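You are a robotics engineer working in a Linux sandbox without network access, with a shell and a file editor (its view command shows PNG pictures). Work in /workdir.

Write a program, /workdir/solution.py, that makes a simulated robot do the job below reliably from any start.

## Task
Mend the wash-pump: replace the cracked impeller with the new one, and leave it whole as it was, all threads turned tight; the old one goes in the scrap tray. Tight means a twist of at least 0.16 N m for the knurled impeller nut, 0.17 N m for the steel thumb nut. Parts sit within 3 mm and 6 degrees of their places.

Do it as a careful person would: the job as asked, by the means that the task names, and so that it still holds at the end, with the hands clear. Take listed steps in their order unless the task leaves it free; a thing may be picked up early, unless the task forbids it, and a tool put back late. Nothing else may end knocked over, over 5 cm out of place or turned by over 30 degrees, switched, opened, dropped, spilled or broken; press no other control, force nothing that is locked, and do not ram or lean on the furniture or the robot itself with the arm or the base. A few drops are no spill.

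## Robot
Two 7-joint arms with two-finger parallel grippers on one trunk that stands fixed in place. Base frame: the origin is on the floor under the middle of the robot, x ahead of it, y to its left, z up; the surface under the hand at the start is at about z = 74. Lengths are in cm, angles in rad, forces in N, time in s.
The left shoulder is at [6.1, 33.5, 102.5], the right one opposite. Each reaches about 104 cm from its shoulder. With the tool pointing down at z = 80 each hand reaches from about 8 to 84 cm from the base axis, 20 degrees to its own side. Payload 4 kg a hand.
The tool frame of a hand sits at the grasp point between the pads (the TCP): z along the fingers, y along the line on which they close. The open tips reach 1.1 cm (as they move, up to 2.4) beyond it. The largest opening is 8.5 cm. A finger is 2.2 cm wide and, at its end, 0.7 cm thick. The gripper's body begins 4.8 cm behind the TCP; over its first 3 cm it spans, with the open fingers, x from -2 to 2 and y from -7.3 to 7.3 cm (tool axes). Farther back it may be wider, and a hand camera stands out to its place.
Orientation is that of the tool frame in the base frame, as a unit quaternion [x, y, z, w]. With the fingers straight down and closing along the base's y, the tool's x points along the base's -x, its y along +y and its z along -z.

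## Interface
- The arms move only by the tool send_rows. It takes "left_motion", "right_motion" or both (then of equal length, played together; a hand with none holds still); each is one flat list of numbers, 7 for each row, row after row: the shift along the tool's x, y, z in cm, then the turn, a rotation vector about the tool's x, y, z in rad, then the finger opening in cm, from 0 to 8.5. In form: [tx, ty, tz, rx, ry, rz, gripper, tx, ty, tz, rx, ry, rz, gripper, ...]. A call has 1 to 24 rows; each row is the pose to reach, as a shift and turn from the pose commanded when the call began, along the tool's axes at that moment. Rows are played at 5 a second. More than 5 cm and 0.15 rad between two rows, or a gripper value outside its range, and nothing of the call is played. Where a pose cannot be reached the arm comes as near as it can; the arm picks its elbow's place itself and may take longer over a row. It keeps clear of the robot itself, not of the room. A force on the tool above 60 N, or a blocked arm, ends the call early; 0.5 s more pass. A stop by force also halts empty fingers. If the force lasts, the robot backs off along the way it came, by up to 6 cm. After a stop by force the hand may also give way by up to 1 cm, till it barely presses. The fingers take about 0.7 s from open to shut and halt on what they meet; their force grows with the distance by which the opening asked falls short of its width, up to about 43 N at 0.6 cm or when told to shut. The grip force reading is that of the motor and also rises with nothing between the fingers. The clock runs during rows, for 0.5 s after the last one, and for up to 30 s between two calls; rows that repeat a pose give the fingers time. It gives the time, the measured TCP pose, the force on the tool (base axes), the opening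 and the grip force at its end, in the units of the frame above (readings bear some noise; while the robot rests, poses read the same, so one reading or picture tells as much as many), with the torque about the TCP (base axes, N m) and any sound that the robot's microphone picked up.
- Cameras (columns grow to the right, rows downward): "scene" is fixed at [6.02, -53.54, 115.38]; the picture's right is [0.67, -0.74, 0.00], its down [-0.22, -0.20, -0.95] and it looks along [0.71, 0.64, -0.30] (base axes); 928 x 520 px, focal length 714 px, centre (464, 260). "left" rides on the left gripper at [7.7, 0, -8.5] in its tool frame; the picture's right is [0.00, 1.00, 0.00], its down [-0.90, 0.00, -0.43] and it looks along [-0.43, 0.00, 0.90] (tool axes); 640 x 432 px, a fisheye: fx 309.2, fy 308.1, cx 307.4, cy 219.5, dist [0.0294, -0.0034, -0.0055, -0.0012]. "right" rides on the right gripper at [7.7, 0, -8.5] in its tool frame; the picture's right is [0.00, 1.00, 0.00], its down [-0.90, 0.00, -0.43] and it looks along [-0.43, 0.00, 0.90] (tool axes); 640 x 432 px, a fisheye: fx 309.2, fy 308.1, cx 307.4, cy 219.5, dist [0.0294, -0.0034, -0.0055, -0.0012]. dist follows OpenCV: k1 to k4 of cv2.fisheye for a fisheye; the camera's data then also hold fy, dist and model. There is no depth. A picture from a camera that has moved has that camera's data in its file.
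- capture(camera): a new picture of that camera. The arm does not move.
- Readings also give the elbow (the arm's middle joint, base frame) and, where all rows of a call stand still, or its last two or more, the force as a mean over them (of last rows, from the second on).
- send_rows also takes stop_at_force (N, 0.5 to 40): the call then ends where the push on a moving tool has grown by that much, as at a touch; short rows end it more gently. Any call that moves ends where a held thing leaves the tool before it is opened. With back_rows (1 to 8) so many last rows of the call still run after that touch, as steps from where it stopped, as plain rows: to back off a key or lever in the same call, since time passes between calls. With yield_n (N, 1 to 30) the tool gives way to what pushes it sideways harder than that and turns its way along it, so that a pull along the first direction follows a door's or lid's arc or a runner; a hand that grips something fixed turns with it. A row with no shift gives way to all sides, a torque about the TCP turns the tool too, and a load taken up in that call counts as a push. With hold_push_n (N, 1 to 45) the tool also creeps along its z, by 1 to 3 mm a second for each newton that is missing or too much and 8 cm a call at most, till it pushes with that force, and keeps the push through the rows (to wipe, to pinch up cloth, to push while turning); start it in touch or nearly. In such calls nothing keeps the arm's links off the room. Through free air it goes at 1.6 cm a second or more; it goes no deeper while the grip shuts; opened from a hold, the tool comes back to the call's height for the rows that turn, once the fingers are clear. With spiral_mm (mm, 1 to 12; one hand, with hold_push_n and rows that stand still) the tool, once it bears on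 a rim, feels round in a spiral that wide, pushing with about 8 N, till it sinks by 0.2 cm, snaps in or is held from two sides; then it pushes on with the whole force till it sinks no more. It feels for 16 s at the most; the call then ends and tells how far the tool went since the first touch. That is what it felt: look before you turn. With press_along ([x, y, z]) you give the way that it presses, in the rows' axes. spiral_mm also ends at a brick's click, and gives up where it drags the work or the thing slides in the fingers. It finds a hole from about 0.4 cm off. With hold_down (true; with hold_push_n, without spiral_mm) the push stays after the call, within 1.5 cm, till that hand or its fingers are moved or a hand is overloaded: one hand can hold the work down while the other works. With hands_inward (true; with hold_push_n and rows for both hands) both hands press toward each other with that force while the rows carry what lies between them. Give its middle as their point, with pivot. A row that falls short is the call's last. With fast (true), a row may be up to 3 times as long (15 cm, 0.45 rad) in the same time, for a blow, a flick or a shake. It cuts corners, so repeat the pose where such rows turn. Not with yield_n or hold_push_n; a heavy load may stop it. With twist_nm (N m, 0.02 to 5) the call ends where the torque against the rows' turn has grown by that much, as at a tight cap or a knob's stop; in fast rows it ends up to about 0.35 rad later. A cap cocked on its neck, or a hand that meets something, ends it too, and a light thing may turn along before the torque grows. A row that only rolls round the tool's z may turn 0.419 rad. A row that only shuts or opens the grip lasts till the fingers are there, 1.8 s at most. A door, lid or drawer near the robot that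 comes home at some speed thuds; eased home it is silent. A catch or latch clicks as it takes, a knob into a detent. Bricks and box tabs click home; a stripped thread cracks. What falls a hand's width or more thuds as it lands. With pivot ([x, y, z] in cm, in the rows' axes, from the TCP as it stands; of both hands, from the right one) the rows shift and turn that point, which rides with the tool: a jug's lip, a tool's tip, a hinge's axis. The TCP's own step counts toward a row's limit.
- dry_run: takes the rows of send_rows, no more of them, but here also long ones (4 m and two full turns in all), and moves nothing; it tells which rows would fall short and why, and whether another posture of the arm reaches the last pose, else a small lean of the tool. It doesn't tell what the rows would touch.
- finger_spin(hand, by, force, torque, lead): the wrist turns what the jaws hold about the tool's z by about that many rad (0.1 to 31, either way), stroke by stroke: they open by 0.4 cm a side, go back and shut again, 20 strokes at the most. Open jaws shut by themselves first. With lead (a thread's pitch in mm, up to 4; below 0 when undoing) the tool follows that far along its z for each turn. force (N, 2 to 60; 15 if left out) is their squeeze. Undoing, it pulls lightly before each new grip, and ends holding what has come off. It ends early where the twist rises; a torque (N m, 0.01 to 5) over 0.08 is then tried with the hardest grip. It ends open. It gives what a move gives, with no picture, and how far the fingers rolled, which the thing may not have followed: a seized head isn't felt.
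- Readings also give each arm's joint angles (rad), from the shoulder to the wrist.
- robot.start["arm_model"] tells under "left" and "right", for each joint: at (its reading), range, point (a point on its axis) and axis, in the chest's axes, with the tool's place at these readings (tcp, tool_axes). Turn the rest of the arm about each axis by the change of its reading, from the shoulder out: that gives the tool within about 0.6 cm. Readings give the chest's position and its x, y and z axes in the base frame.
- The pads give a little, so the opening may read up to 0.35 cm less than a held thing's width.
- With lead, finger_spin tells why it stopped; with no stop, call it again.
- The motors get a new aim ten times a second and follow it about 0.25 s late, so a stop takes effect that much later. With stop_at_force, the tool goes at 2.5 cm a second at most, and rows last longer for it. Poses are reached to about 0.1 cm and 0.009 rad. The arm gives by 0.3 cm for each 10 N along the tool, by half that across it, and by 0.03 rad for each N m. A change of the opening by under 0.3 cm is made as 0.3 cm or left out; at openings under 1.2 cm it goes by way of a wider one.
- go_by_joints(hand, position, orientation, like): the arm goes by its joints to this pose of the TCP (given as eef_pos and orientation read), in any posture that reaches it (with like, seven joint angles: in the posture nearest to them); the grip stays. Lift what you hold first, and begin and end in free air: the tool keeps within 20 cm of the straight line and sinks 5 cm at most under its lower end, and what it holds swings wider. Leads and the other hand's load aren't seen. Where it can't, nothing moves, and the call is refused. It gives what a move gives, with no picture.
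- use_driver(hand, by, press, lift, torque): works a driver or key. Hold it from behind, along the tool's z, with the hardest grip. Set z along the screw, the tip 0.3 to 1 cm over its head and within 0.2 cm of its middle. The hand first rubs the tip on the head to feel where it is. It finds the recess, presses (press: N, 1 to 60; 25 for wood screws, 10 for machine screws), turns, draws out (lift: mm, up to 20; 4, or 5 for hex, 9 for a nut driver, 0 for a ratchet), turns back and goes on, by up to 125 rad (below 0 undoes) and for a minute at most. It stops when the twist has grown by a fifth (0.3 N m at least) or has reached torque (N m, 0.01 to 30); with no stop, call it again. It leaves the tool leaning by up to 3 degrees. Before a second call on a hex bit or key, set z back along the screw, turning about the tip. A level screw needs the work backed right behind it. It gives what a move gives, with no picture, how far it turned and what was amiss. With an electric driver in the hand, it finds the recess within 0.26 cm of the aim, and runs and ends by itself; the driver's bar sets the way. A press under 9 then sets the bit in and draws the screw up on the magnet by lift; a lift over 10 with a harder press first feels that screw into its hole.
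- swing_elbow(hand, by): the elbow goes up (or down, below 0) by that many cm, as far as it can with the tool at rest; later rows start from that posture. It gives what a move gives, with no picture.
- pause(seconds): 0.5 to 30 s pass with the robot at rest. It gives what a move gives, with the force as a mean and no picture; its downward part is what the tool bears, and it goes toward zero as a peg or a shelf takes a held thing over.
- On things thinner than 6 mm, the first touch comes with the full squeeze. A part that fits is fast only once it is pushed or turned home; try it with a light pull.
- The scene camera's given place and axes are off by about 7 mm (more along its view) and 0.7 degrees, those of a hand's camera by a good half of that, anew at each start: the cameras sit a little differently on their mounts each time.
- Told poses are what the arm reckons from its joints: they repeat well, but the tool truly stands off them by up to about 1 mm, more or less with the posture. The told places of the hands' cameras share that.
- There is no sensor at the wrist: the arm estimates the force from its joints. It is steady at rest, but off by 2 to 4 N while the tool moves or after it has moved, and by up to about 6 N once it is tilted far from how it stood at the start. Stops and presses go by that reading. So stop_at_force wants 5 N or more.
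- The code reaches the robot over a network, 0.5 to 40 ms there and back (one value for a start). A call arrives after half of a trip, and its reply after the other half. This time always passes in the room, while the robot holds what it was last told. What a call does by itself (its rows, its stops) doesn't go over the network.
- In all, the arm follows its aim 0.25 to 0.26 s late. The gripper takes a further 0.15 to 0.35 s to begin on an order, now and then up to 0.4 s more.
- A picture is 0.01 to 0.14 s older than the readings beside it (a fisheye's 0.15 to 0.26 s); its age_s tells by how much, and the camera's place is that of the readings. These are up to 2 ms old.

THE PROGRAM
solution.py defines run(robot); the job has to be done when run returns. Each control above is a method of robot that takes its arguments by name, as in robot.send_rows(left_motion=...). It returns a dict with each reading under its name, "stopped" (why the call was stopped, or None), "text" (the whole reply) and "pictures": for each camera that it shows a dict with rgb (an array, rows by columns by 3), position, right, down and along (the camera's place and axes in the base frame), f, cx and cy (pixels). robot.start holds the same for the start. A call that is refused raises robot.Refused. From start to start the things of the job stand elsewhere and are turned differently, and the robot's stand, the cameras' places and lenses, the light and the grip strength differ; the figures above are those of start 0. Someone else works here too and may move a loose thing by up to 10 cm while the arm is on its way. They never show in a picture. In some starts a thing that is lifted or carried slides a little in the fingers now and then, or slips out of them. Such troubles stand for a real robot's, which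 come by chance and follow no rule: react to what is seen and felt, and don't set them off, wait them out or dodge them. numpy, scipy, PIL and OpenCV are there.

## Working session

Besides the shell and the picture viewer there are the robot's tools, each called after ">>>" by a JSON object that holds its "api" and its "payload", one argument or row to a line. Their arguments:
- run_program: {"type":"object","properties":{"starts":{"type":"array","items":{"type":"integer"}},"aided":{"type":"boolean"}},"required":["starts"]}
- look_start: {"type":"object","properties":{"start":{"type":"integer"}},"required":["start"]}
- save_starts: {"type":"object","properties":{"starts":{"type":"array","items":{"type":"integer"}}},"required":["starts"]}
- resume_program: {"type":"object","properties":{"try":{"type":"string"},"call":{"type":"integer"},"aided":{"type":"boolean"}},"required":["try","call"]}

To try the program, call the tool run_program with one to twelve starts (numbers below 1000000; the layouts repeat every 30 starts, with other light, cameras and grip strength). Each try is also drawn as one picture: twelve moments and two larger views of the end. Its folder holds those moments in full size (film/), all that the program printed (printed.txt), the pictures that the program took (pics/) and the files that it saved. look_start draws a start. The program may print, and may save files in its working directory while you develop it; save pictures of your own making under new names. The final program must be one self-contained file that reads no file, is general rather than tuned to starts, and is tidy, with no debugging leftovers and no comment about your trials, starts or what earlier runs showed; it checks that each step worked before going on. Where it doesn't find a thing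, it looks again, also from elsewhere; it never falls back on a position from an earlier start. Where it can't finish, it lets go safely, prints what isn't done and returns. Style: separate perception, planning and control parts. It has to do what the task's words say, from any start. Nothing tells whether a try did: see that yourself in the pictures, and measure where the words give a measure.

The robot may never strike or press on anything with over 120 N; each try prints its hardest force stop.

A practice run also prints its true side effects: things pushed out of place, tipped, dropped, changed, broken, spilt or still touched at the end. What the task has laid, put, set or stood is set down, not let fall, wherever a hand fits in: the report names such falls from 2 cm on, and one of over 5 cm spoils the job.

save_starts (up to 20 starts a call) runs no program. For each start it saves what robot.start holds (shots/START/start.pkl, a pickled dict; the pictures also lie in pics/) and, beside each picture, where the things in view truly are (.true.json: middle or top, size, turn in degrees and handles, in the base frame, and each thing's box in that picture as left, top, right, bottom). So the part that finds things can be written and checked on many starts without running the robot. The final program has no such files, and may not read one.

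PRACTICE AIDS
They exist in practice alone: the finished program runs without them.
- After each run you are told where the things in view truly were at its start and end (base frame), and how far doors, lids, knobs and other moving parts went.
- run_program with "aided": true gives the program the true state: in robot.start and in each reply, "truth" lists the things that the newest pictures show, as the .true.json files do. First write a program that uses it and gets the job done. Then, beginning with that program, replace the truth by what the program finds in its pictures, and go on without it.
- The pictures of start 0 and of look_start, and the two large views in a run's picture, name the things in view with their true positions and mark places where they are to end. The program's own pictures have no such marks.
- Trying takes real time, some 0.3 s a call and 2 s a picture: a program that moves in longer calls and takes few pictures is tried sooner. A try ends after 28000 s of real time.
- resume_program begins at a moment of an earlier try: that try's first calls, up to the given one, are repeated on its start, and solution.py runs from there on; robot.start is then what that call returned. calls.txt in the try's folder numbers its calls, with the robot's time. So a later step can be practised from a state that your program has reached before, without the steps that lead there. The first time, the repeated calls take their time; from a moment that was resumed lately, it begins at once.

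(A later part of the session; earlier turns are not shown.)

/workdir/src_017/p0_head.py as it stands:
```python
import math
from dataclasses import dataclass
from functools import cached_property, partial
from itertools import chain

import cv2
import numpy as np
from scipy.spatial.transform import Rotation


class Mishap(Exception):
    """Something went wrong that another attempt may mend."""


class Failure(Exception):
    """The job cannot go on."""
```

```bash
cd /workdir; wc -l src/*.py; cat dev/build.sh; cat src/p0_head.py src/p1_geom.py src/p2_shapes.py
```

```text
   16 src/p0_head.py
   87 src/p1_geom.py
  234 src/p2_shapes.py
  187 src/p3_vision.py
  185 src/p4_find.py
  382 src/p5_plan.py
  296 src/p6_control.py
  207 src/p7_scout.py
  319 src/p8_job.py
 1913 total
#!/bin/sh
# build.sh            final program
# build.sh '{json}'   traced program with that configuration
cd /workdir
if [ -z "$1" ]; then cat src/p*.py > solution.py; else echo "$1" > dev/conf.json; cat src/p*.py dev/trace.py > solution.py; fi
python3 -m py_compile solution.py && (python3 -m pyflakes solution.py 2>/dev/null | head); wc -l solution.py
import math
from dataclasses import dataclass, replace
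from functools import cached_property, partial
from itertools import chain, product

import cv2
import numpy as np
from scipy.spatial.transform import Rotation


class Mishap(Exception):
    """Something went wrong that another attempt may mend."""


class Failure(Exception):
    """The job cannot go on."""


# ----------------------------------------------------------------------------
# Geometry (cm, rad; base frame unless said otherwise)
# ----------------------------------------------------------------------------

UP = np.array([0.0, 0.0, 1.0])


def rotation(vector):
    return Rotation.from_rotvec(vector).as_matrix()


def rotation_vector(matrix):
    return Rotation.from_matrix(matrix).as_rotvec()


def heading(angle):
    return np.array([math.cos(angle), math.sin(angle), 0.0])


def bearing(vector):
    return math.atan2(vector[1], vector[0])


def flat_distance(a, b):
    return math.hypot(a[0] - b[0], a[1] - b[1])


def wrap(angle, period=2 * math.pi):
    return (angle + period / 2) % period - period / 2


def at_height(point, z):
    return np.array([point[0], point[1], z], float)


def along(corners, count):
    """Evenly spaced points on the straight lines from corner to corner."""
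    lengths = np.cumsum(np.linalg.norm(np.diff(corners, axis=0, prepend=corners[:1]), axis=1))
    marks = np.linspace(0, lengths[-1], count)
    return np.stack([np.interp(marks, lengths, column) for column in np.transpose(corners)], 1)


class Pose:
    """Where a thing's own frame stands."""

    def __init__(self, origin, axes):
        self.origin = np.array(origin, float)
        self.axes = np.array(axes, float)

    @classmethod
    def upright(cls, origin, yaw=0.0):
        return cls(origin, rotation(UP * yaw))

    @property
    def yaw(self):
        return bearing(self.axes[:, 0])

    @property
    def tilt(self):
        return math.acos(min(1.0, self.axes[2, 2]))

    @property
    def level(self):
        return self.tilt < 0.02

    def to_world(self, points):
        return np.asarray(points) @ self.axes.T + self.origin

    def to_own(self, points):
        return (np.asarray(points) - self.origin) @ self.axes

    def carrying(self, inner):
        """The pose in the world of something that has the pose inner in this frame."""
        return Pose(self.to_world(inner.origin), self.axes @ inner.axes)

    def within(self, outer):
        return Pose(outer.to_own(self.origin), outer.axes.T @ self.axes)

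    def nudged(self, step):
        return Pose(self.origin + step[:3], rotation(step[3:]) @ self.axes)


def finger_reach(opening):
    """How far the fingertips stand beyond the TCP."""
    return math.sqrt(5.72 ** 2 - (opening / 2 - 0.57) ** 2) - 3.33


# ----------------------------------------------------------------------------
# What the robot and the parts look like
# ----------------------------------------------------------------------------

TABLE = 74.0
SHOULDER = np.array([6.1, -33.5, 102.5])
CAMERA_PLACE = np.array([7.7, 0.0, -8.5])
CAMERA_AXES = np.array([[0.0, -0.902, -0.431], [1.0, 0.0, 0.0], [0.0, -0.431, 0.902]])
EDGE_STEP = 0.2


class Shape:
    """Edges to look for, and upright solids that hide them, in a thing's own frame."""

    def __init__(self):
        self.points = np.zeros((0, 3))
        self.tangents = np.zeros((0, 3))
        self.radii = np.zeros(0)
        self.depths = np.zeros(0)
        self.solids = np.zeros((0, 5))

    @property
    def size(self):
        return len(self.points)

    def _add(self, points, tangents, radius=0.0, depth=0.0):
        self.points = np.vstack([self.points, points])
        self.tangents = np.vstack([self.tangents, np.broadcast_to(tangents, points.shape)])
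        self.radii = np.concatenate([self.radii, np.full(len(points), radius)])
        self.depths = np.concatenate([self.depths, np.full(len(points), depth)])
        return self

    def circle(self, radius, z, at=(0, 0), depth=0.0, span=(-math.pi, math.pi)):
        """A level rim. Where a wall of that depth under it faces the eye, the wall's foot counts."""
        count = max(12, round(radius * (span[1] - span[0]) / EDGE_STEP))
        angles = span[0] + (np.arange(count) + 0.5) * (span[1] - span[0]) / count
        out = np.stack([np.cos(angles), np.sin(angles), 0 * angles], 1)
        return self._add(out * radius + at_height(at, z), np.cross(UP, out), depth=depth)

    def line(self, start, end, radius=0.0, depth=0.0):
        """A straight edge or, with a radius, one side of a round rod's outline."""
        run = np.subtract(end, start)
        count = max(2, round(np.linalg.norm(run) / EDGE_STEP))
        steps = (np.arange(count)[:, None] + 0.5) / count
        return self._add(start + steps * run, run / np.linalg.norm(run), radius, depth)

    def arch(self, radius, x):
        """The upper half of a rim that stands on edge across x."""
        angles = np.linspace(0, math.pi, round(math.pi * radius / EDGE_STEP))
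        out = np.stack([0 * angles, np.cos(angles), np.sin(angles)], 1)
        return self._add(out * radius + [x, 0, radius], np.cross([1, 0, 0], out))

    def polygon(self, corners, z, depth=0.0):
        for start, end in zip(corners, corners[1:] + corners[:1]):
            self.line((*start, z), (*end, z), depth=depth)
        return self

    def rod(self, start, end, radius):
        return self.line(start, end, radius).line(start, end, -radius)

    def solid(self, radius, bottom, top, at=(0, 0)):
        self.solids = np.vstack([self.solids, [at[0], at[1], radius, bottom, top]])
        return self

    def drum(self, radius, bottom, top, at=(0, 0)):
        """An upright cylinder with its top rim and sides."""
        self.circle(radius, top, at).rod(at_height(at, bottom), at_height(at, top), radius)
        return self.solid(radius, bottom, top, at)

    def add(self, other, origin=(0, 0, 0), yaw=0.0, edges=True):
        pose = Pose.upright(origin, yaw)
        if edges:
            self.points = np.vstack([self.points, pose.to_world(other.points)])
            self.tangents = np.vstack([self.tangents, other.tangents @ pose.axes.T])
            self.radii = np.concatenate([self.radii, other.radii])
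            self.depths = np.concatenate([self.depths, other.depths])
        for x, y, radius, bottom, top in other.solids:
            self.solid(radius, bottom + origin[2], top + origin[2], pose.to_world([x, y, 0]))
        return self

    def outline(self, eye):
        side = np.cross(self.tangents, self.points - eye)
        side *= (self.radii / (np.linalg.norm(side, axis=1) + 1e-9))[:, None]
        faces_eye = (np.cross(self.tangents, UP) * (eye - self.points)).sum(1) > 0
        return self.points + side - np.outer(self.depths * faces_eye, UP)

    def hidden(self, points, eye):
        ray = (eye - points)[:, None]
        start = points[:, None, :2] - self.solids[:, :2]
        rise = np.maximum(ray[..., 2], 1e-3)
        enter = np.maximum((self.solids[:, 3] - points[:, 2:]) / rise, 0)
        leave = (self.solids[:, 4] - points[:, 2:]) / rise
        closest = -(start * ray[..., :2]).sum(2) / ((ray[..., :2] ** 2).sum(2) + 1e-9)
        closest = np.minimum(np.maximum(closest, enter), leave)
        miss = np.linalg.norm(start + closest[..., None] * ray[..., :2], axis=2)
        margin = np.minimum(0.08 * closest * rise, 0.15) - 0.04
        return ((leave > enter + 1e-3) & (miss < self.solids[:, 2] + margin)).any(1)

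    def seen_from(self, eye):
        points = self.outline(eye)
        visible = ~self.hidden(points, eye)
        return points[visible], self.tangents[visible]


# The pump's own frame lies on the table under its shaft, with x toward the red arrow.
PLATE_TOP = 0.8
FLANGE_TOP = 7.6
PIN_TOP = 11.9
PIPE_TOP = 14.8
STUD_ANGLES = np.radians([60, 180, 300])
STUD_CIRCLE = 5.8
PLATE_CORNERS = [(-6.8, -7.8), (6.8, -7.8), (6.8, 7.8), (-6.8, 7.8)]
PUMP_RADIUS = 10.3
TRAY_CORNERS = [(-6.0, -5.0), (6.0, -5.0), (6.0, 5.0), (-6.0, 5.0)]
TRAY_HEIGHT = 2.8
TRAY_FLOOR = 0.4


def body_shape():
    shape = Shape().circle(7.2, FLANGE_TOP, depth=1.0).solid(7.2, 6.6, FLANGE_TOP).solid(4.5, 0.8, 6.6)
    shape.polygon(PLATE_CORNERS, PLATE_TOP, depth=0.3)
    shape.polygon([(4.2, -0.35), (5.38, -0.35), (5.38, -1.02), (6.8, 0), (5.38, 1.02), (5.38, 0.35),
                   (4.2, 0.35)], FLANGE_TOP)
    stud = Shape().drum(0.3, 10.3, PIN_TOP, (STUD_CIRCLE, 0)).solid(0.6, FLANGE_TOP, 9.6, (STUD_CIRCLE, 0))
    for angle in STUD_ANGLES:
        shape.add(stud, yaw=angle)
    return shape.solid(0.4, FLANGE_TOP, PIN_TOP)


def cover_shape():
    shape = Shape().circle(1.8, 5.23).circle(1.43, 5.23).circle(3.35, 0.85, depth=0.7)
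    shape.solid(1.8, 0, 5.23).solid(2.6, 0, 2.5).solid(3.1, 0, 1.5).rod((3.5, 0, 1.19), (6.0, 0, 1.19), 0.88)
    for x in (3.4, 4.2, 5.0, 5.8, 6.3):
        shape.solid(0.65, 0.8, 1.6, (x, 0))
    lug = Shape().circle(1.09, 0.6, (STUD_CIRCLE, 0), 0.6, (-2.2, 2.2))
    lug.line((3.5, -0.78, 0.6), (4.9, -0.78, 0.6), depth=0.6).line((4.9, 0.78, 0.6), (3.5, 0.78, 0.6), depth=0.6)
    lug.solid(0.75, 0, 0.6, (3.4, 0)).solid(0.75, 0, 0.6, (4.3, 0)).solid(1.05, 0, 0.6, (STUD_CIRCLE, 0))
    for angle in STUD_ANGLES:
        shape.add(lug, yaw=angle)
    return shape


def washer_shape(radius, bore, height, depth=0.0):
    return Shape().circle(radius, height, depth=depth).circle(bore, height).solid(radius, 0, height)


def impeller_shape():
    return Shape().circle(2.19, 0.4, depth=0.4).add(washer_shape(0.9, 0.45, 1.8))


def tray_shape():
    shape = Shape().polygon(TRAY_CORNERS, TRAY_HEIGHT, depth=TRAY_HEIGHT)
    return shape.polygon([(-5.7, -4.7), (5.7, -4.7), (5.7, 4.7), (-5.7, 4.7)], TRAY_HEIGHT)


@dataclass(frozen=True)
class Kind:
    """What is known of a sort of part. Heights count from its foot."""

    name: str
    shape: Shape
    radius: float                   # of its footprint
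    height: float
    width: float                    # where the fingers take it
    grip: float                     # height of the TCP when they do
    gap: float                      # finger opening that slips over it
    squeeze: float = 0.62           # by how much the opening asked falls short of its width
    ways: int = 24                  # from how many sides the fingers fit round it
    leans: tuple = tuple(np.arange(-7, 8) / 10)     # the pitches at which the hand may take it
    keyed: bool = False             # whether it goes back turned as it came off
    marks: Shape = None             # its round features, if it is not round as a whole
    yaws: tuple = (0.0,)            # how to turn them when looking for it
    lead: float = 0.0               # of its thread
    tight: float = 0.0              # twist that counts as tight, N m


THREAD_TURNS = 6.0
PIPE_MOUTH = Shape().circle(1.8, 5.23).circle(1.43, 5.23)
THUMB_NUT = Kind("steel thumb nut", washer_shape(1.245, 0.31, 1.4), 1.25, 1.4, 2.49, 2.8, 3.25,
                 lead=0.1, tight=0.17)
COVER = Kind("cover", cover_shape(), 7.0, 5.2, 3.6, 5.7, 5.2, squeeze=1.1, keyed=True, marks=PIPE_MOUTH)
RING = Kind("diffuser ring", washer_shape(3.0, 1.43, 2.0), 3.0, 2.0, 6.0, 2.45, 7.2, ways=6, keyed=True)
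IMPELLER_NUT = Kind("knurled impeller nut", washer_shape(1.2, 0.44, 1.3, depth=1.3), 1.2, 1.3, 2.38, 2.55, 3.35,
                    lead=0.125, tight=0.16)
COLLAR = Kind("thrust collar", washer_shape(1.08, 0.48, 0.8), 1.1, 0.8, 2.16, 2.5, 3.3)
IMPELLER = Kind("impeller", impeller_shape(), 2.2, 1.8, 1.8, 3.6, 2.9, squeeze=1.0)
PUMP = Kind("pump", body_shape(), PUMP_RADIUS, PIPE_TOP, 3.6, 14.83, 5.4, squeeze=2.0)


def upside_down(kind, shape):
    return replace(kind, shape=shape, grip=2.55, leans=(-0.75,))


def on_its_side(kind, length):
    radius, end = kind.width / 2, length / 2
    shape = Shape().arch(radius, -end).arch(radius, end).rod((-end, 0, radius), (end, 0, radius), radius)
    return replace(kind, shape=shape, height=kind.width, ways=2, leans=(-0.2, 0.0, 0.2),
                   yaws=tuple(np.radians(range(0, 180, 30))))


# How else the small parts can come to rest after a fall.
UPSETS = {THUMB_NUT: [upside_down(THUMB_NUT, washer_shape(0.85, 0.31, 1.4).circle(1.245, 1.0, depth=1.0)),
                      on_its_side(THUMB_NUT, 1.0)],
          IMPELLER_NUT: [on_its_side(IMPELLER_NUT, 1.3)],
          COLLAR: [on_its_side(COLLAR, 0.8)]}


class Part:
    """One part, with its seat in the pump's frame and where it is now."""

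    def __init__(self, kind, seat, fitted=True, name=None):
        self.lies = [kind, *UPSETS.get(kind, [])]
        self.kind = kind            # the one of its lies that it has now
        self.name = name or kind.name
        self.seat = np.array(seat, float)
        self.fitted = fitted
        self.turns = 0.0            # how far a nut is undone
        self.pose = None            # where it was last known to stand, when it is off the pump
        self.blocked = []           # the hand's yaws at which the fingers did not get down to it there

    @property
    def upright(self):
        return self.kind is self.lies[0]

    @property
    def seated(self):
        return self.fitted and self.turns * self.kind.lead <= 0

    @property
    def place(self):
        """Where its foot is in the pump's frame while it is on the pump."""
        return self.seat + UP * self.kind.lead * np.clip(self.turns, 0.0, THREAD_TURNS)
```

```bash
cd /workdir; cat src/p3_vision.py src/p4_find.py
```

```text
# ----------------------------------------------------------------------------
# Perception: pictures, and fitting a known shape to their edges
# ----------------------------------------------------------------------------

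class Mount:
    """How far the hand camera sits off its told place: shift and turn in its own axes."""

    SPREAD = np.array([0.4, 0.4, 0.4, 0.008, 0.008, 0.008])

    def __init__(self):
        self.error = np.zeros(6)


class View:
    """One picture of the hand camera."""

    def __init__(self, picture, opening, mount):
        self.mount = mount
        self.told = Pose(picture["position"], Rotation.from_matrix(
            np.array([picture["right"], picture["down"], picture["along"]]).T).as_matrix())
        self.focal = np.float32([picture["f"], picture["fy"]])
        self.centre = np.float32([picture["cx"], picture["cy"]])
        self.distortion = np.float32([*picture["dist"][::-1], 1.0])
        self.rgb = cv2.GaussianBlur(np.asarray(picture["rgb"], np.float32) / 255, (0, 0), 0.7)
        lab = cv2.cvtColor(self.rgb, cv2.COLOR_RGB2Lab) * np.float32([1, 1.5, 1.5])
        self.slope_u = cv2.Sobel(lab, -1, 1, 0, scale=1 / 8)
        self.slope_v = cv2.Sobel(lab, -1, 0, 1, scale=1 / 8)
        self.clear = self._clear_of_fingers(opening)

    @cached_property
    def grain(self):
        """Which way the edges run around each pixel, as the doubled angle of their normal."""
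        uu, vv, uv = ((a * b).sum(2) for a, b in ((self.slope_u,) * 2, (self.slope_v,) * 2,
                                                 (self.slope_u, self.slope_v)))
        field = np.dstack([uu - vv, 2 * uv]) * (self.clear / (uu + vv + 16))[..., None]
        return cv2.GaussianBlur(field, (0, 0), 1.2)

    def lens(self, rays):
        off_axis = np.hypot(rays[..., 0], rays[..., 1]) + 1e-9
        angle = np.minimum(np.arctan2(off_axis, rays[..., 2]), 1.5)
        bent = angle * np.polyval(self.distortion, angle ** 2)
        return rays[..., :2] * (bent / off_axis)[..., None] * self.focal + self.centre

    def _clear_of_fingers(self, opening):
        """Mask of the pixels that show the room."""
        mask = np.zeros(self.rgb.shape[:2], np.uint8)
        cv2.circle(mask, tuple(int(c) for c in self.centre), 335, 1, -1)
        mask[:3] = mask[-35:] = mask[:, :3] = mask[:, -3:] = 0
        inner, tip = opening / 2 - 0.35, finger_reach(opening) + 0.3
        for side in (-1, 1):
            for outline in ([(inner, tip), (inner + 1.5, tip), (inner + 2.0, -1.5), (inner, -1.5)],
                            [(inner, 0.0), (inner + 3.2, 0.0), (7.8, -4.5), (min(inner, 1.5), -4.5)]):
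                corners = np.array([(x, side * y, z) for y, z in outline for x in (-2.0, 1.5)])
                pixels = self.lens((corners - CAMERA_PLACE) @ CAMERA_AXES)
                cv2.fillConvexPoly(mask, cv2.convexHull(pixels.astype(np.int32)), 0)
        return mask.astype(np.float32)

    def camera(self, error=None):
        error = self.mount.error if error is None else error
        return Pose(self.told.to_world(error[:3]), self.told.axes @ rotation(error[3:]))

    def project(self, points, error=None):
        return self.lens(self.camera(error).to_own(points))

    @staticmethod
    def sample(image, pixels):
        """The image's values at a 2-D array of pixel places."""
        return cv2.remap(image, pixels.astype(np.float32), None, cv2.INTER_LINEAR)

    def shows(self, pixels):
        return self.sample(self.clear, pixels) > 0.99

    def nearest_edges(self, pixels, normals, reach):
        """Offset along each normal to the likeliest edge, and that edge's strength (0 to 1)."""
        offsets = np.arange(-reach - 1.0, reach + 1.25, 0.5)
        places = pixels[:, None] + offsets[None, :, None] * normals[:, None]
        du, dv = self.sample(self.slope_u, places), self.sample(self.slope_v, places)
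        nu, nv = normals[:, 0, None, None], normals[:, 1, None, None]
        across = ((du * nu + dv * nv) ** 2).sum(2)
        along = ((du * nv - dv * nu) ** 2).sum(2)
        slope = np.sqrt(np.maximum(across - along, 0))
        before, here, after = slope[:, :-2], slope[:, 1:-1], slope[:, 2:]
        strength = np.where((here > before) & (here >= after), here ** 2 / (here ** 2 + 9.0), 0)
        best = np.argmax(strength * here ** 0.25 * np.exp(-(offsets[1:-1] / reach) ** 2), axis=1)
        rows = np.arange(len(pixels))
        a, b, c = before[rows, best], here[rows, best], after[rows, best]
        between = np.clip(0.25 * (c - a) / np.maximum(2 * b - a - c, 1e-6), -0.25, 0.25)
        return offsets[1:-1][best] + between, strength[rows, best]


class Match:
    """A shape's visible edge points in one view, each paired with the picture's nearest edge."""

    def __init__(self, view, shape, pose, reach):
        self.view = view
        points, tangents = shape.seen_from(pose.to_own(view.camera().origin))
        pixels = view.project(pose.to_world(points))
        run = view.project(pose.to_world(points + 0.02 * tangents)) - pixels
        normals = run[:, ::-1] * [1, -1] / (np.linalg.norm(run, axis=1, keepdims=True) + 1e-9)
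        shown = view.shows(pixels[None])[0]
        self.points, self.pixels, self.normals = points[shown], pixels[shown], normals[shown]
        self.offsets = self.strength = np.zeros(0)
        if shown.any():
            self.offsets, self.strength = view.nearest_edges(self.pixels, self.normals, reach)

    def weights(self, scale):
        return self.strength / (1 + (self.offsets / scale) ** 2) ** 2

    def shift(self, pose, error=None):
        """How far the points move along their normals with another pose or mount."""
        moved = self.view.project(pose.to_world(self.points), error)
        return ((moved - self.pixels) * self.normals).sum(1)


ON_TABLE = np.array([3.0, 3.0, 0.0, 0.0, 0.0, 0.0])
TURNING = np.array([3.0, 3.0, 0.0, 0.0, 0.0, 0.3])
TIPPING = np.array([3.0, 3.0, 0.0, 0.2, 0.2, 0.3])
ON_SEAT = np.array([0.05, 0.05, 0.3, 0.0, 0.0, 0.0])
FREE = np.array([3.0, 3.0, 1.0, 0.2, 0.2, 0.3])


def fit_shape(views, shape, pose, freedom, reaches=(8, 5, 3, 2, 2), calibrate=False):
    """Moves pose (within freedom) till the shape's edges lie on those of the views.

    With calibrate the camera's mount is estimated too. Returns the pose and the
    share of the visible outline that the pictures confirm.
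    """
    mount = views[0].mount
    spread = np.concatenate([freedom, Mount.SPREAD * calibrate])
    free = np.flatnonzero(spread)
    for reach in reaches:
        normal = np.diag(1 / spread[free] ** 2)
        right = -np.concatenate([np.zeros(6), mount.error])[free] / spread[free] ** 2
        for view in views:
            match = Match(view, shape, pose, reach)
            probes = np.eye(12)[free] * 1e-3
            slopes = np.array([match.shift(pose.nudged(p[:6]), mount.error + p[6:]) for p in probes]) * 1e3
            weighted = slopes * match.weights(0.6 * reach)
            normal += weighted @ slopes.T
            right += weighted @ match.offsets
        step = np.zeros(12)
        step[free] = np.linalg.solve(normal, right)
        pose = pose.nudged(step[:6])
        mount.error = mount.error + step[6:]
    return pose, agreement(views, shape, pose)


def agreement(views, shape, pose):
    votes = np.concatenate([Match(view, shape, pose, 2).weights(1.8) for view in views])
    return votes.sum() / max(len(votes), 0.25 * len(views) * shape.size)


def evidence(view, shape, origins, axes, most_points):
    """A quick, lenient score of the shape at each of many origins."""
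    typical = Pose(origins.mean(0), axes)
    points, tangents = shape.seen_from(typical.to_own(view.camera().origin))
    pick = np.linspace(0, len(points) - 1, min(most_points, len(points))).astype(int)
    camera = view.camera()
    places = camera.to_own(origins).astype(np.float32)[:, None]
    turn = (axes.T @ camera.axes).astype(np.float32)
    rays = places + points[pick].astype(np.float32) @ turn
    pixels = view.lens(rays)
    run = view.lens(rays + 0.05 * tangents[pick].astype(np.float32) @ turn) - pixels
    du, dv = run[..., 0], run[..., 1]
    grain = view.sample(view.grain, pixels)
    return ((grain[..., 0] * (dv * dv - du * du) - grain[..., 1] * 2 * du * dv) / (du * du + dv * dv + 1e-9)).mean(1)


def likely_places(view, shape, centre, radius, count, axes=np.eye(3), most_points=36):
    """The best few origins for a shape with these axes within radius of centre."""
    step = max(0.01 * np.linalg.norm(view.camera().origin - centre), radius / 150)
    span = np.arange(-radius, radius + step, step)
    grid = centre + np.stack([*np.meshgrid(span, span, indexing="ij"), np.zeros((len(span),) * 2)], -1)
    score = np.array([evidence(view, shape, row, axes, most_points) for row in grid], np.float32)
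    peak = score >= cv2.dilate(score, np.ones((7, 7), np.uint8))
    return grid[peak][np.argsort(-score[peak])[:count]]


def likely_turns(view, shape, place, pivot, tilts, count):
    """The best few poses of a shape that has its point pivot where an upright one at place has it."""
    poses = [Pose(place + pivot - axes @ pivot, axes)
             for axes in (rotation(tilt) @ rotation(UP * yaw)
                          for tilt in tilts for yaw in np.arange(0, 2 * math.pi, 0.1))]
    scores = [evidence(view, shape, pose.origin[None], pose.axes, 250)[0] for pose in poses]
    return [poses[i] for i in np.argsort(scores)[::-1][:count]]


# ----------------------------------------------------------------------------
# Perception: finding the pump, the parts, the tray and the free table top
# ----------------------------------------------------------------------------

PUMP_SURE = 0.6
PUMP_KEPT = 0.5
PART_SURE = 0.55
PART_KEPT = 0.4
SEAT_SURE = 0.44
TRAY_SURE = 0.4
TRAY_KEPT = 0.28
UPRIGHT = [np.zeros(3)]
LEANING = UPRIGHT + [0.12 * heading(angle) for angle in np.radians(range(0, 360, 60))]


def best_fit(view, shape, guesses, freedom):
    fits = [fit_shape([view], shape, guess, freedom) for guess in guesses]
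    return max(fits, key=lambda fit: fit[1], default=(None, 0.0))


def find_pump(view, shape, centre, radius, covered):
    """The pump's pose if the view shows it within radius of centre, else None."""
    if covered:
        marks, pivot, tilts, freedom = Shape().add(PIPE_MOUTH, UP * 9.6), UP * PIPE_TOP, LEANING, FREE
    else:
        marks, pivot, tilts, freedom = Shape().circle(7.2, FLANGE_TOP, depth=1.0), UP, UPRIGHT, TURNING
    for place in likely_places(view, marks, at_height(centre, TABLE), radius, 2):
        pose, score = best_fit(view, shape, likely_turns(view, shape, place, pivot, tilts, 3), freedom)
        if score > PUMP_SURE:
            return pose
    return None


def refind(view, shape, pose, freedom):
    """The best fit of a shape that stands within a few centimetres of pose, turned about the same."""
    places = likely_places(view, shape, pose.origin, 3.0, 4, pose.axes, 200)
    return best_fit(view, shape, [Pose(place, pose.axes) for place in places], freedom)


def calibrate_on(views, shape, pose):
    """Fits the pump and the camera's mount to views from all sides. Returns the pose and its worst score."""
    fits = [(view, *refind(view, shape, pose, FREE)) for view in views]
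    sightings = [(view, alone) for view, alone, score in fits if score > PUMP_KEPT]
    if len(sightings) < 2:
        return pose, 0.0
    middles = [alone.to_world(UP * FLANGE_TOP)[:2] for _, alone in sightings]
    rise = np.mean([resting(alone).origin[2] - alone.origin[2] for _, alone in sightings])
    rows = [np.hstack([np.eye(2), -view.told.axes[:2]]) for view, _ in sightings]
    rows += [[0, 0, *views[0].told.axes[2]], 0.05 * np.eye(5)[2:]]
    solution = np.linalg.lstsq(np.vstack(rows), np.concatenate([*middles, [rise, 0, 0, 0]]), rcond=None)[0]
    views[0].mount.error = views[0].mount.error + [*solution[2:], 0, 0, 0]
    pose = sightings[0][1].nudged([*solution[:2] - middles[0], 0, 0, 0, 0])
    for reaches in ((8, 6, 4, 3), (3, 2, 2)):
        pose = fit_shape(views, shape, resting(pose), TIPPING, reaches, calibrate=True)[0]
    pose = fit_shape(views, shape, resting(pose), TURNING, (2, 2), calibrate=True)[0]
    return pose, min(agreement([view], shape, pose) for view in views)


def resting(pump):
    """The pump's pose with the lowest corner of its base plate on the table."""
    if pump.level:
        return Pose.upright(at_height(pump.origin, TABLE), pump.yaw)
    lowest = min(pump.to_world([*corner, 0.0])[2] for corner in PLATE_CORNERS)
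    return Pose(pump.origin + UP * (TABLE - lowest), pump.axes)


def part_freedom(kind):
    return TURNING if kind.marks or len(kind.yaws) > 1 else ON_TABLE


def fit_part(views, kind, pose):
    """Fits a part from a rough pose, again and again till it stays put."""
    for _ in range(5):
        before, (pose, score) = pose, fit_shape(views, kind.shape, pose, part_freedom(kind))
        if flat_distance(pose.origin, before.origin) < 0.15 and abs(wrap(pose.yaw - before.yaw)) < 0.015:
            break
    return pose, score


def spot_part(view, kind, last, radius, possible):
    """The best pose of a part within radius of its last pose and at that height, and its score."""
    guesses = []
    for axes in (rotation(UP * (last.yaw + yaw)) for yaw in kind.yaws):
        places = likely_places(view, kind.marks or kind.shape, last.origin, radius, 20, axes)
        for place in [place for place in places if possible(view, place)][:4]:
            guesses += likely_turns(view, kind.shape, place, UP, UPRIGHT, 2) if kind.marks else [Pose(place, axes)]
    return best_fit(view, kind.shape, guesses, part_freedom(kind))


def witnesses(views, place, possible):
    return [view for view in views if possible(view, place) and view.shows(view.project(place[None, None]))[0, 0]]


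def find_part(views, kind, last, radius, possible):
    """The pose of a part that at least two views agree on, else None, and its score.

    A view counts for a place only if possible(view, place) holds.
    """
    fits = [(None, PART_SURE)]
    for view in views:
        pose, score = spot_part(view, kind, last, radius, possible)
        if score > PART_SURE:
            seeing = witnesses(views, pose.origin, possible)
            if len(seeing) > 1:
                fits.append(fit_part(seeing, kind, pose))
    return max(fits, key=lambda fit: fit[1])


CELL = 0.4
GRID = np.stack(np.meshgrid(np.arange(38, 104, CELL), np.arange(-78, 50, CELL), [TABLE], indexing="ij"), -1)[:, :, 0]


def disc(radius):
    return cv2.getStructuringElement(cv2.MORPH_ELLIPSE, (2 * round(radius / CELL) + 1,) * 2)


def cells_near(point, radius):
    return np.linalg.norm(GRID[..., :2] - point[:2], axis=2) < radius


def cell_of(points):
    cells = np.clip(np.round((points[..., :2] - GRID[0, 0, :2]) / CELL).astype(int), 0, np.array(GRID.shape[:2]) - 1)
    return cells[..., 0], cells[..., 1]


def distance_to_box(pose, corner):
    """Per cell, the distance to the level rectangle that has this corner in the pose's frame."""
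    return np.linalg.norm(np.maximum(abs(pose.to_own(GRID)[..., :2]) - corner, 0), axis=2)


def tints(view, height):
    """Per cell of the grid: is it shown, its brightness, and its red over green and green over blue."""
    pixels = view.project(GRID + UP * height)
    light = np.log(view.sample(view.rgb, pixels) + 0.03)
    return view.shows(pixels), light[..., 1], light[..., :2] - light[..., 1:]


def find_tray(view):
    """The red tray's pose if the view shows it, else None."""
    shown, light, tint = tints(view, TRAY_HEIGHT / 2)
    red = shown & (tint[..., 0] - np.maximum(tint[..., 1], 0) > 0.2) & (light + tint[..., 0] > -1.5)
    red = cv2.morphologyEx(red.astype(np.uint8), cv2.MORPH_CLOSE, disc(0.8))
    count, labels, stats, _ = cv2.connectedComponentsWithStats(cv2.morphologyEx(red, cv2.MORPH_OPEN, disc(1.2)))
    guesses = []
    for label in range(1, count):
        if 50 < stats[label, cv2.CC_STAT_AREA] * CELL ** 2 < 220:
            middle, _, angle = cv2.minAreaRect(GRID[labels == label][:, :2].astype(np.float32))
            guesses += [Pose.upright(at_height(middle, TABLE), math.radians(angle + turn)) for turn in (0, 90)]
    pose, score = best_fit(view, tray_shape(), guesses, TURNING)
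    return pose if score > TRAY_SURE else None


def bare_wood(view, around):
    """The cells where the view shows the bare top of the table that the point around lies on."""
    shown, light, tint = tints(view, 0.0)
    sample = shown & cells_near(around, 28) & (GRID[..., 0] > around[0] - 8) & (tint.sum(2) > 0.2)
    if sample.sum() < 500:
        return np.zeros(shown.shape, bool)
    wood = np.median(tint[sample], axis=0)
    depth = tint @ wood / (wood @ wood)
    hue = tint @ [wood[1], -wood[0]] / np.linalg.norm(wood)
    step = cv2.morphologyEx(depth.astype(np.float32), cv2.MORPH_GRADIENT, np.ones((3, 3), np.uint8))
    bare = shown & (abs(depth - 1) < 0.5) & (abs(hue) < 0.12) & (step < 0.2)
    bare &= light > np.median(light[sample]) - 0.9
    count, labels = cv2.connectedComponents(cv2.morphologyEx(bare.astype(np.uint8), cv2.MORPH_OPEN, disc(1.6)))
    return np.isin(labels, [label for label in range(1, count) if (sample & (labels == label)).sum() > 300])


class TableMap:
    """Per cell, how far the table's edge and the nearest foreign thing are."""

    def __init__(self, views, around, known):
        """known lists (place, radius) of the job's own things, which are no clutter."""
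        votes = np.sum([bare_wood(view, around) for view in views], axis=0)
        chances = np.sum([view.shows(view.project(GRID)) for view in views], axis=0)
        cells = np.argwhere((votes >= 2) & (votes > 0.5 * chances))[:, ::-1]
        top = np.zeros(votes.shape, np.uint8)
        cv2.fillConvexPoly(top, cv2.convexHull(np.vstack([cells, cells + [0, len(top)]]).astype(np.int32)), 1)
        explained = np.any([votes > 0] + [cells_near(place, radius) for place, radius in known], axis=0)
        clutter = cv2.morphologyEx(top * ~explained, cv2.MORPH_OPEN, disc(3.2))
        self.to_edge = cv2.distanceTransform(top, cv2.DIST_L2, 5) * CELL
        self.to_clutter = np.minimum(cv2.distanceTransform(1 - clutter, cv2.DIST_L2, 5) * CELL, 99)
        self.clutter = GRID[::5, ::5][clutter[::5, ::5] > 0]
```

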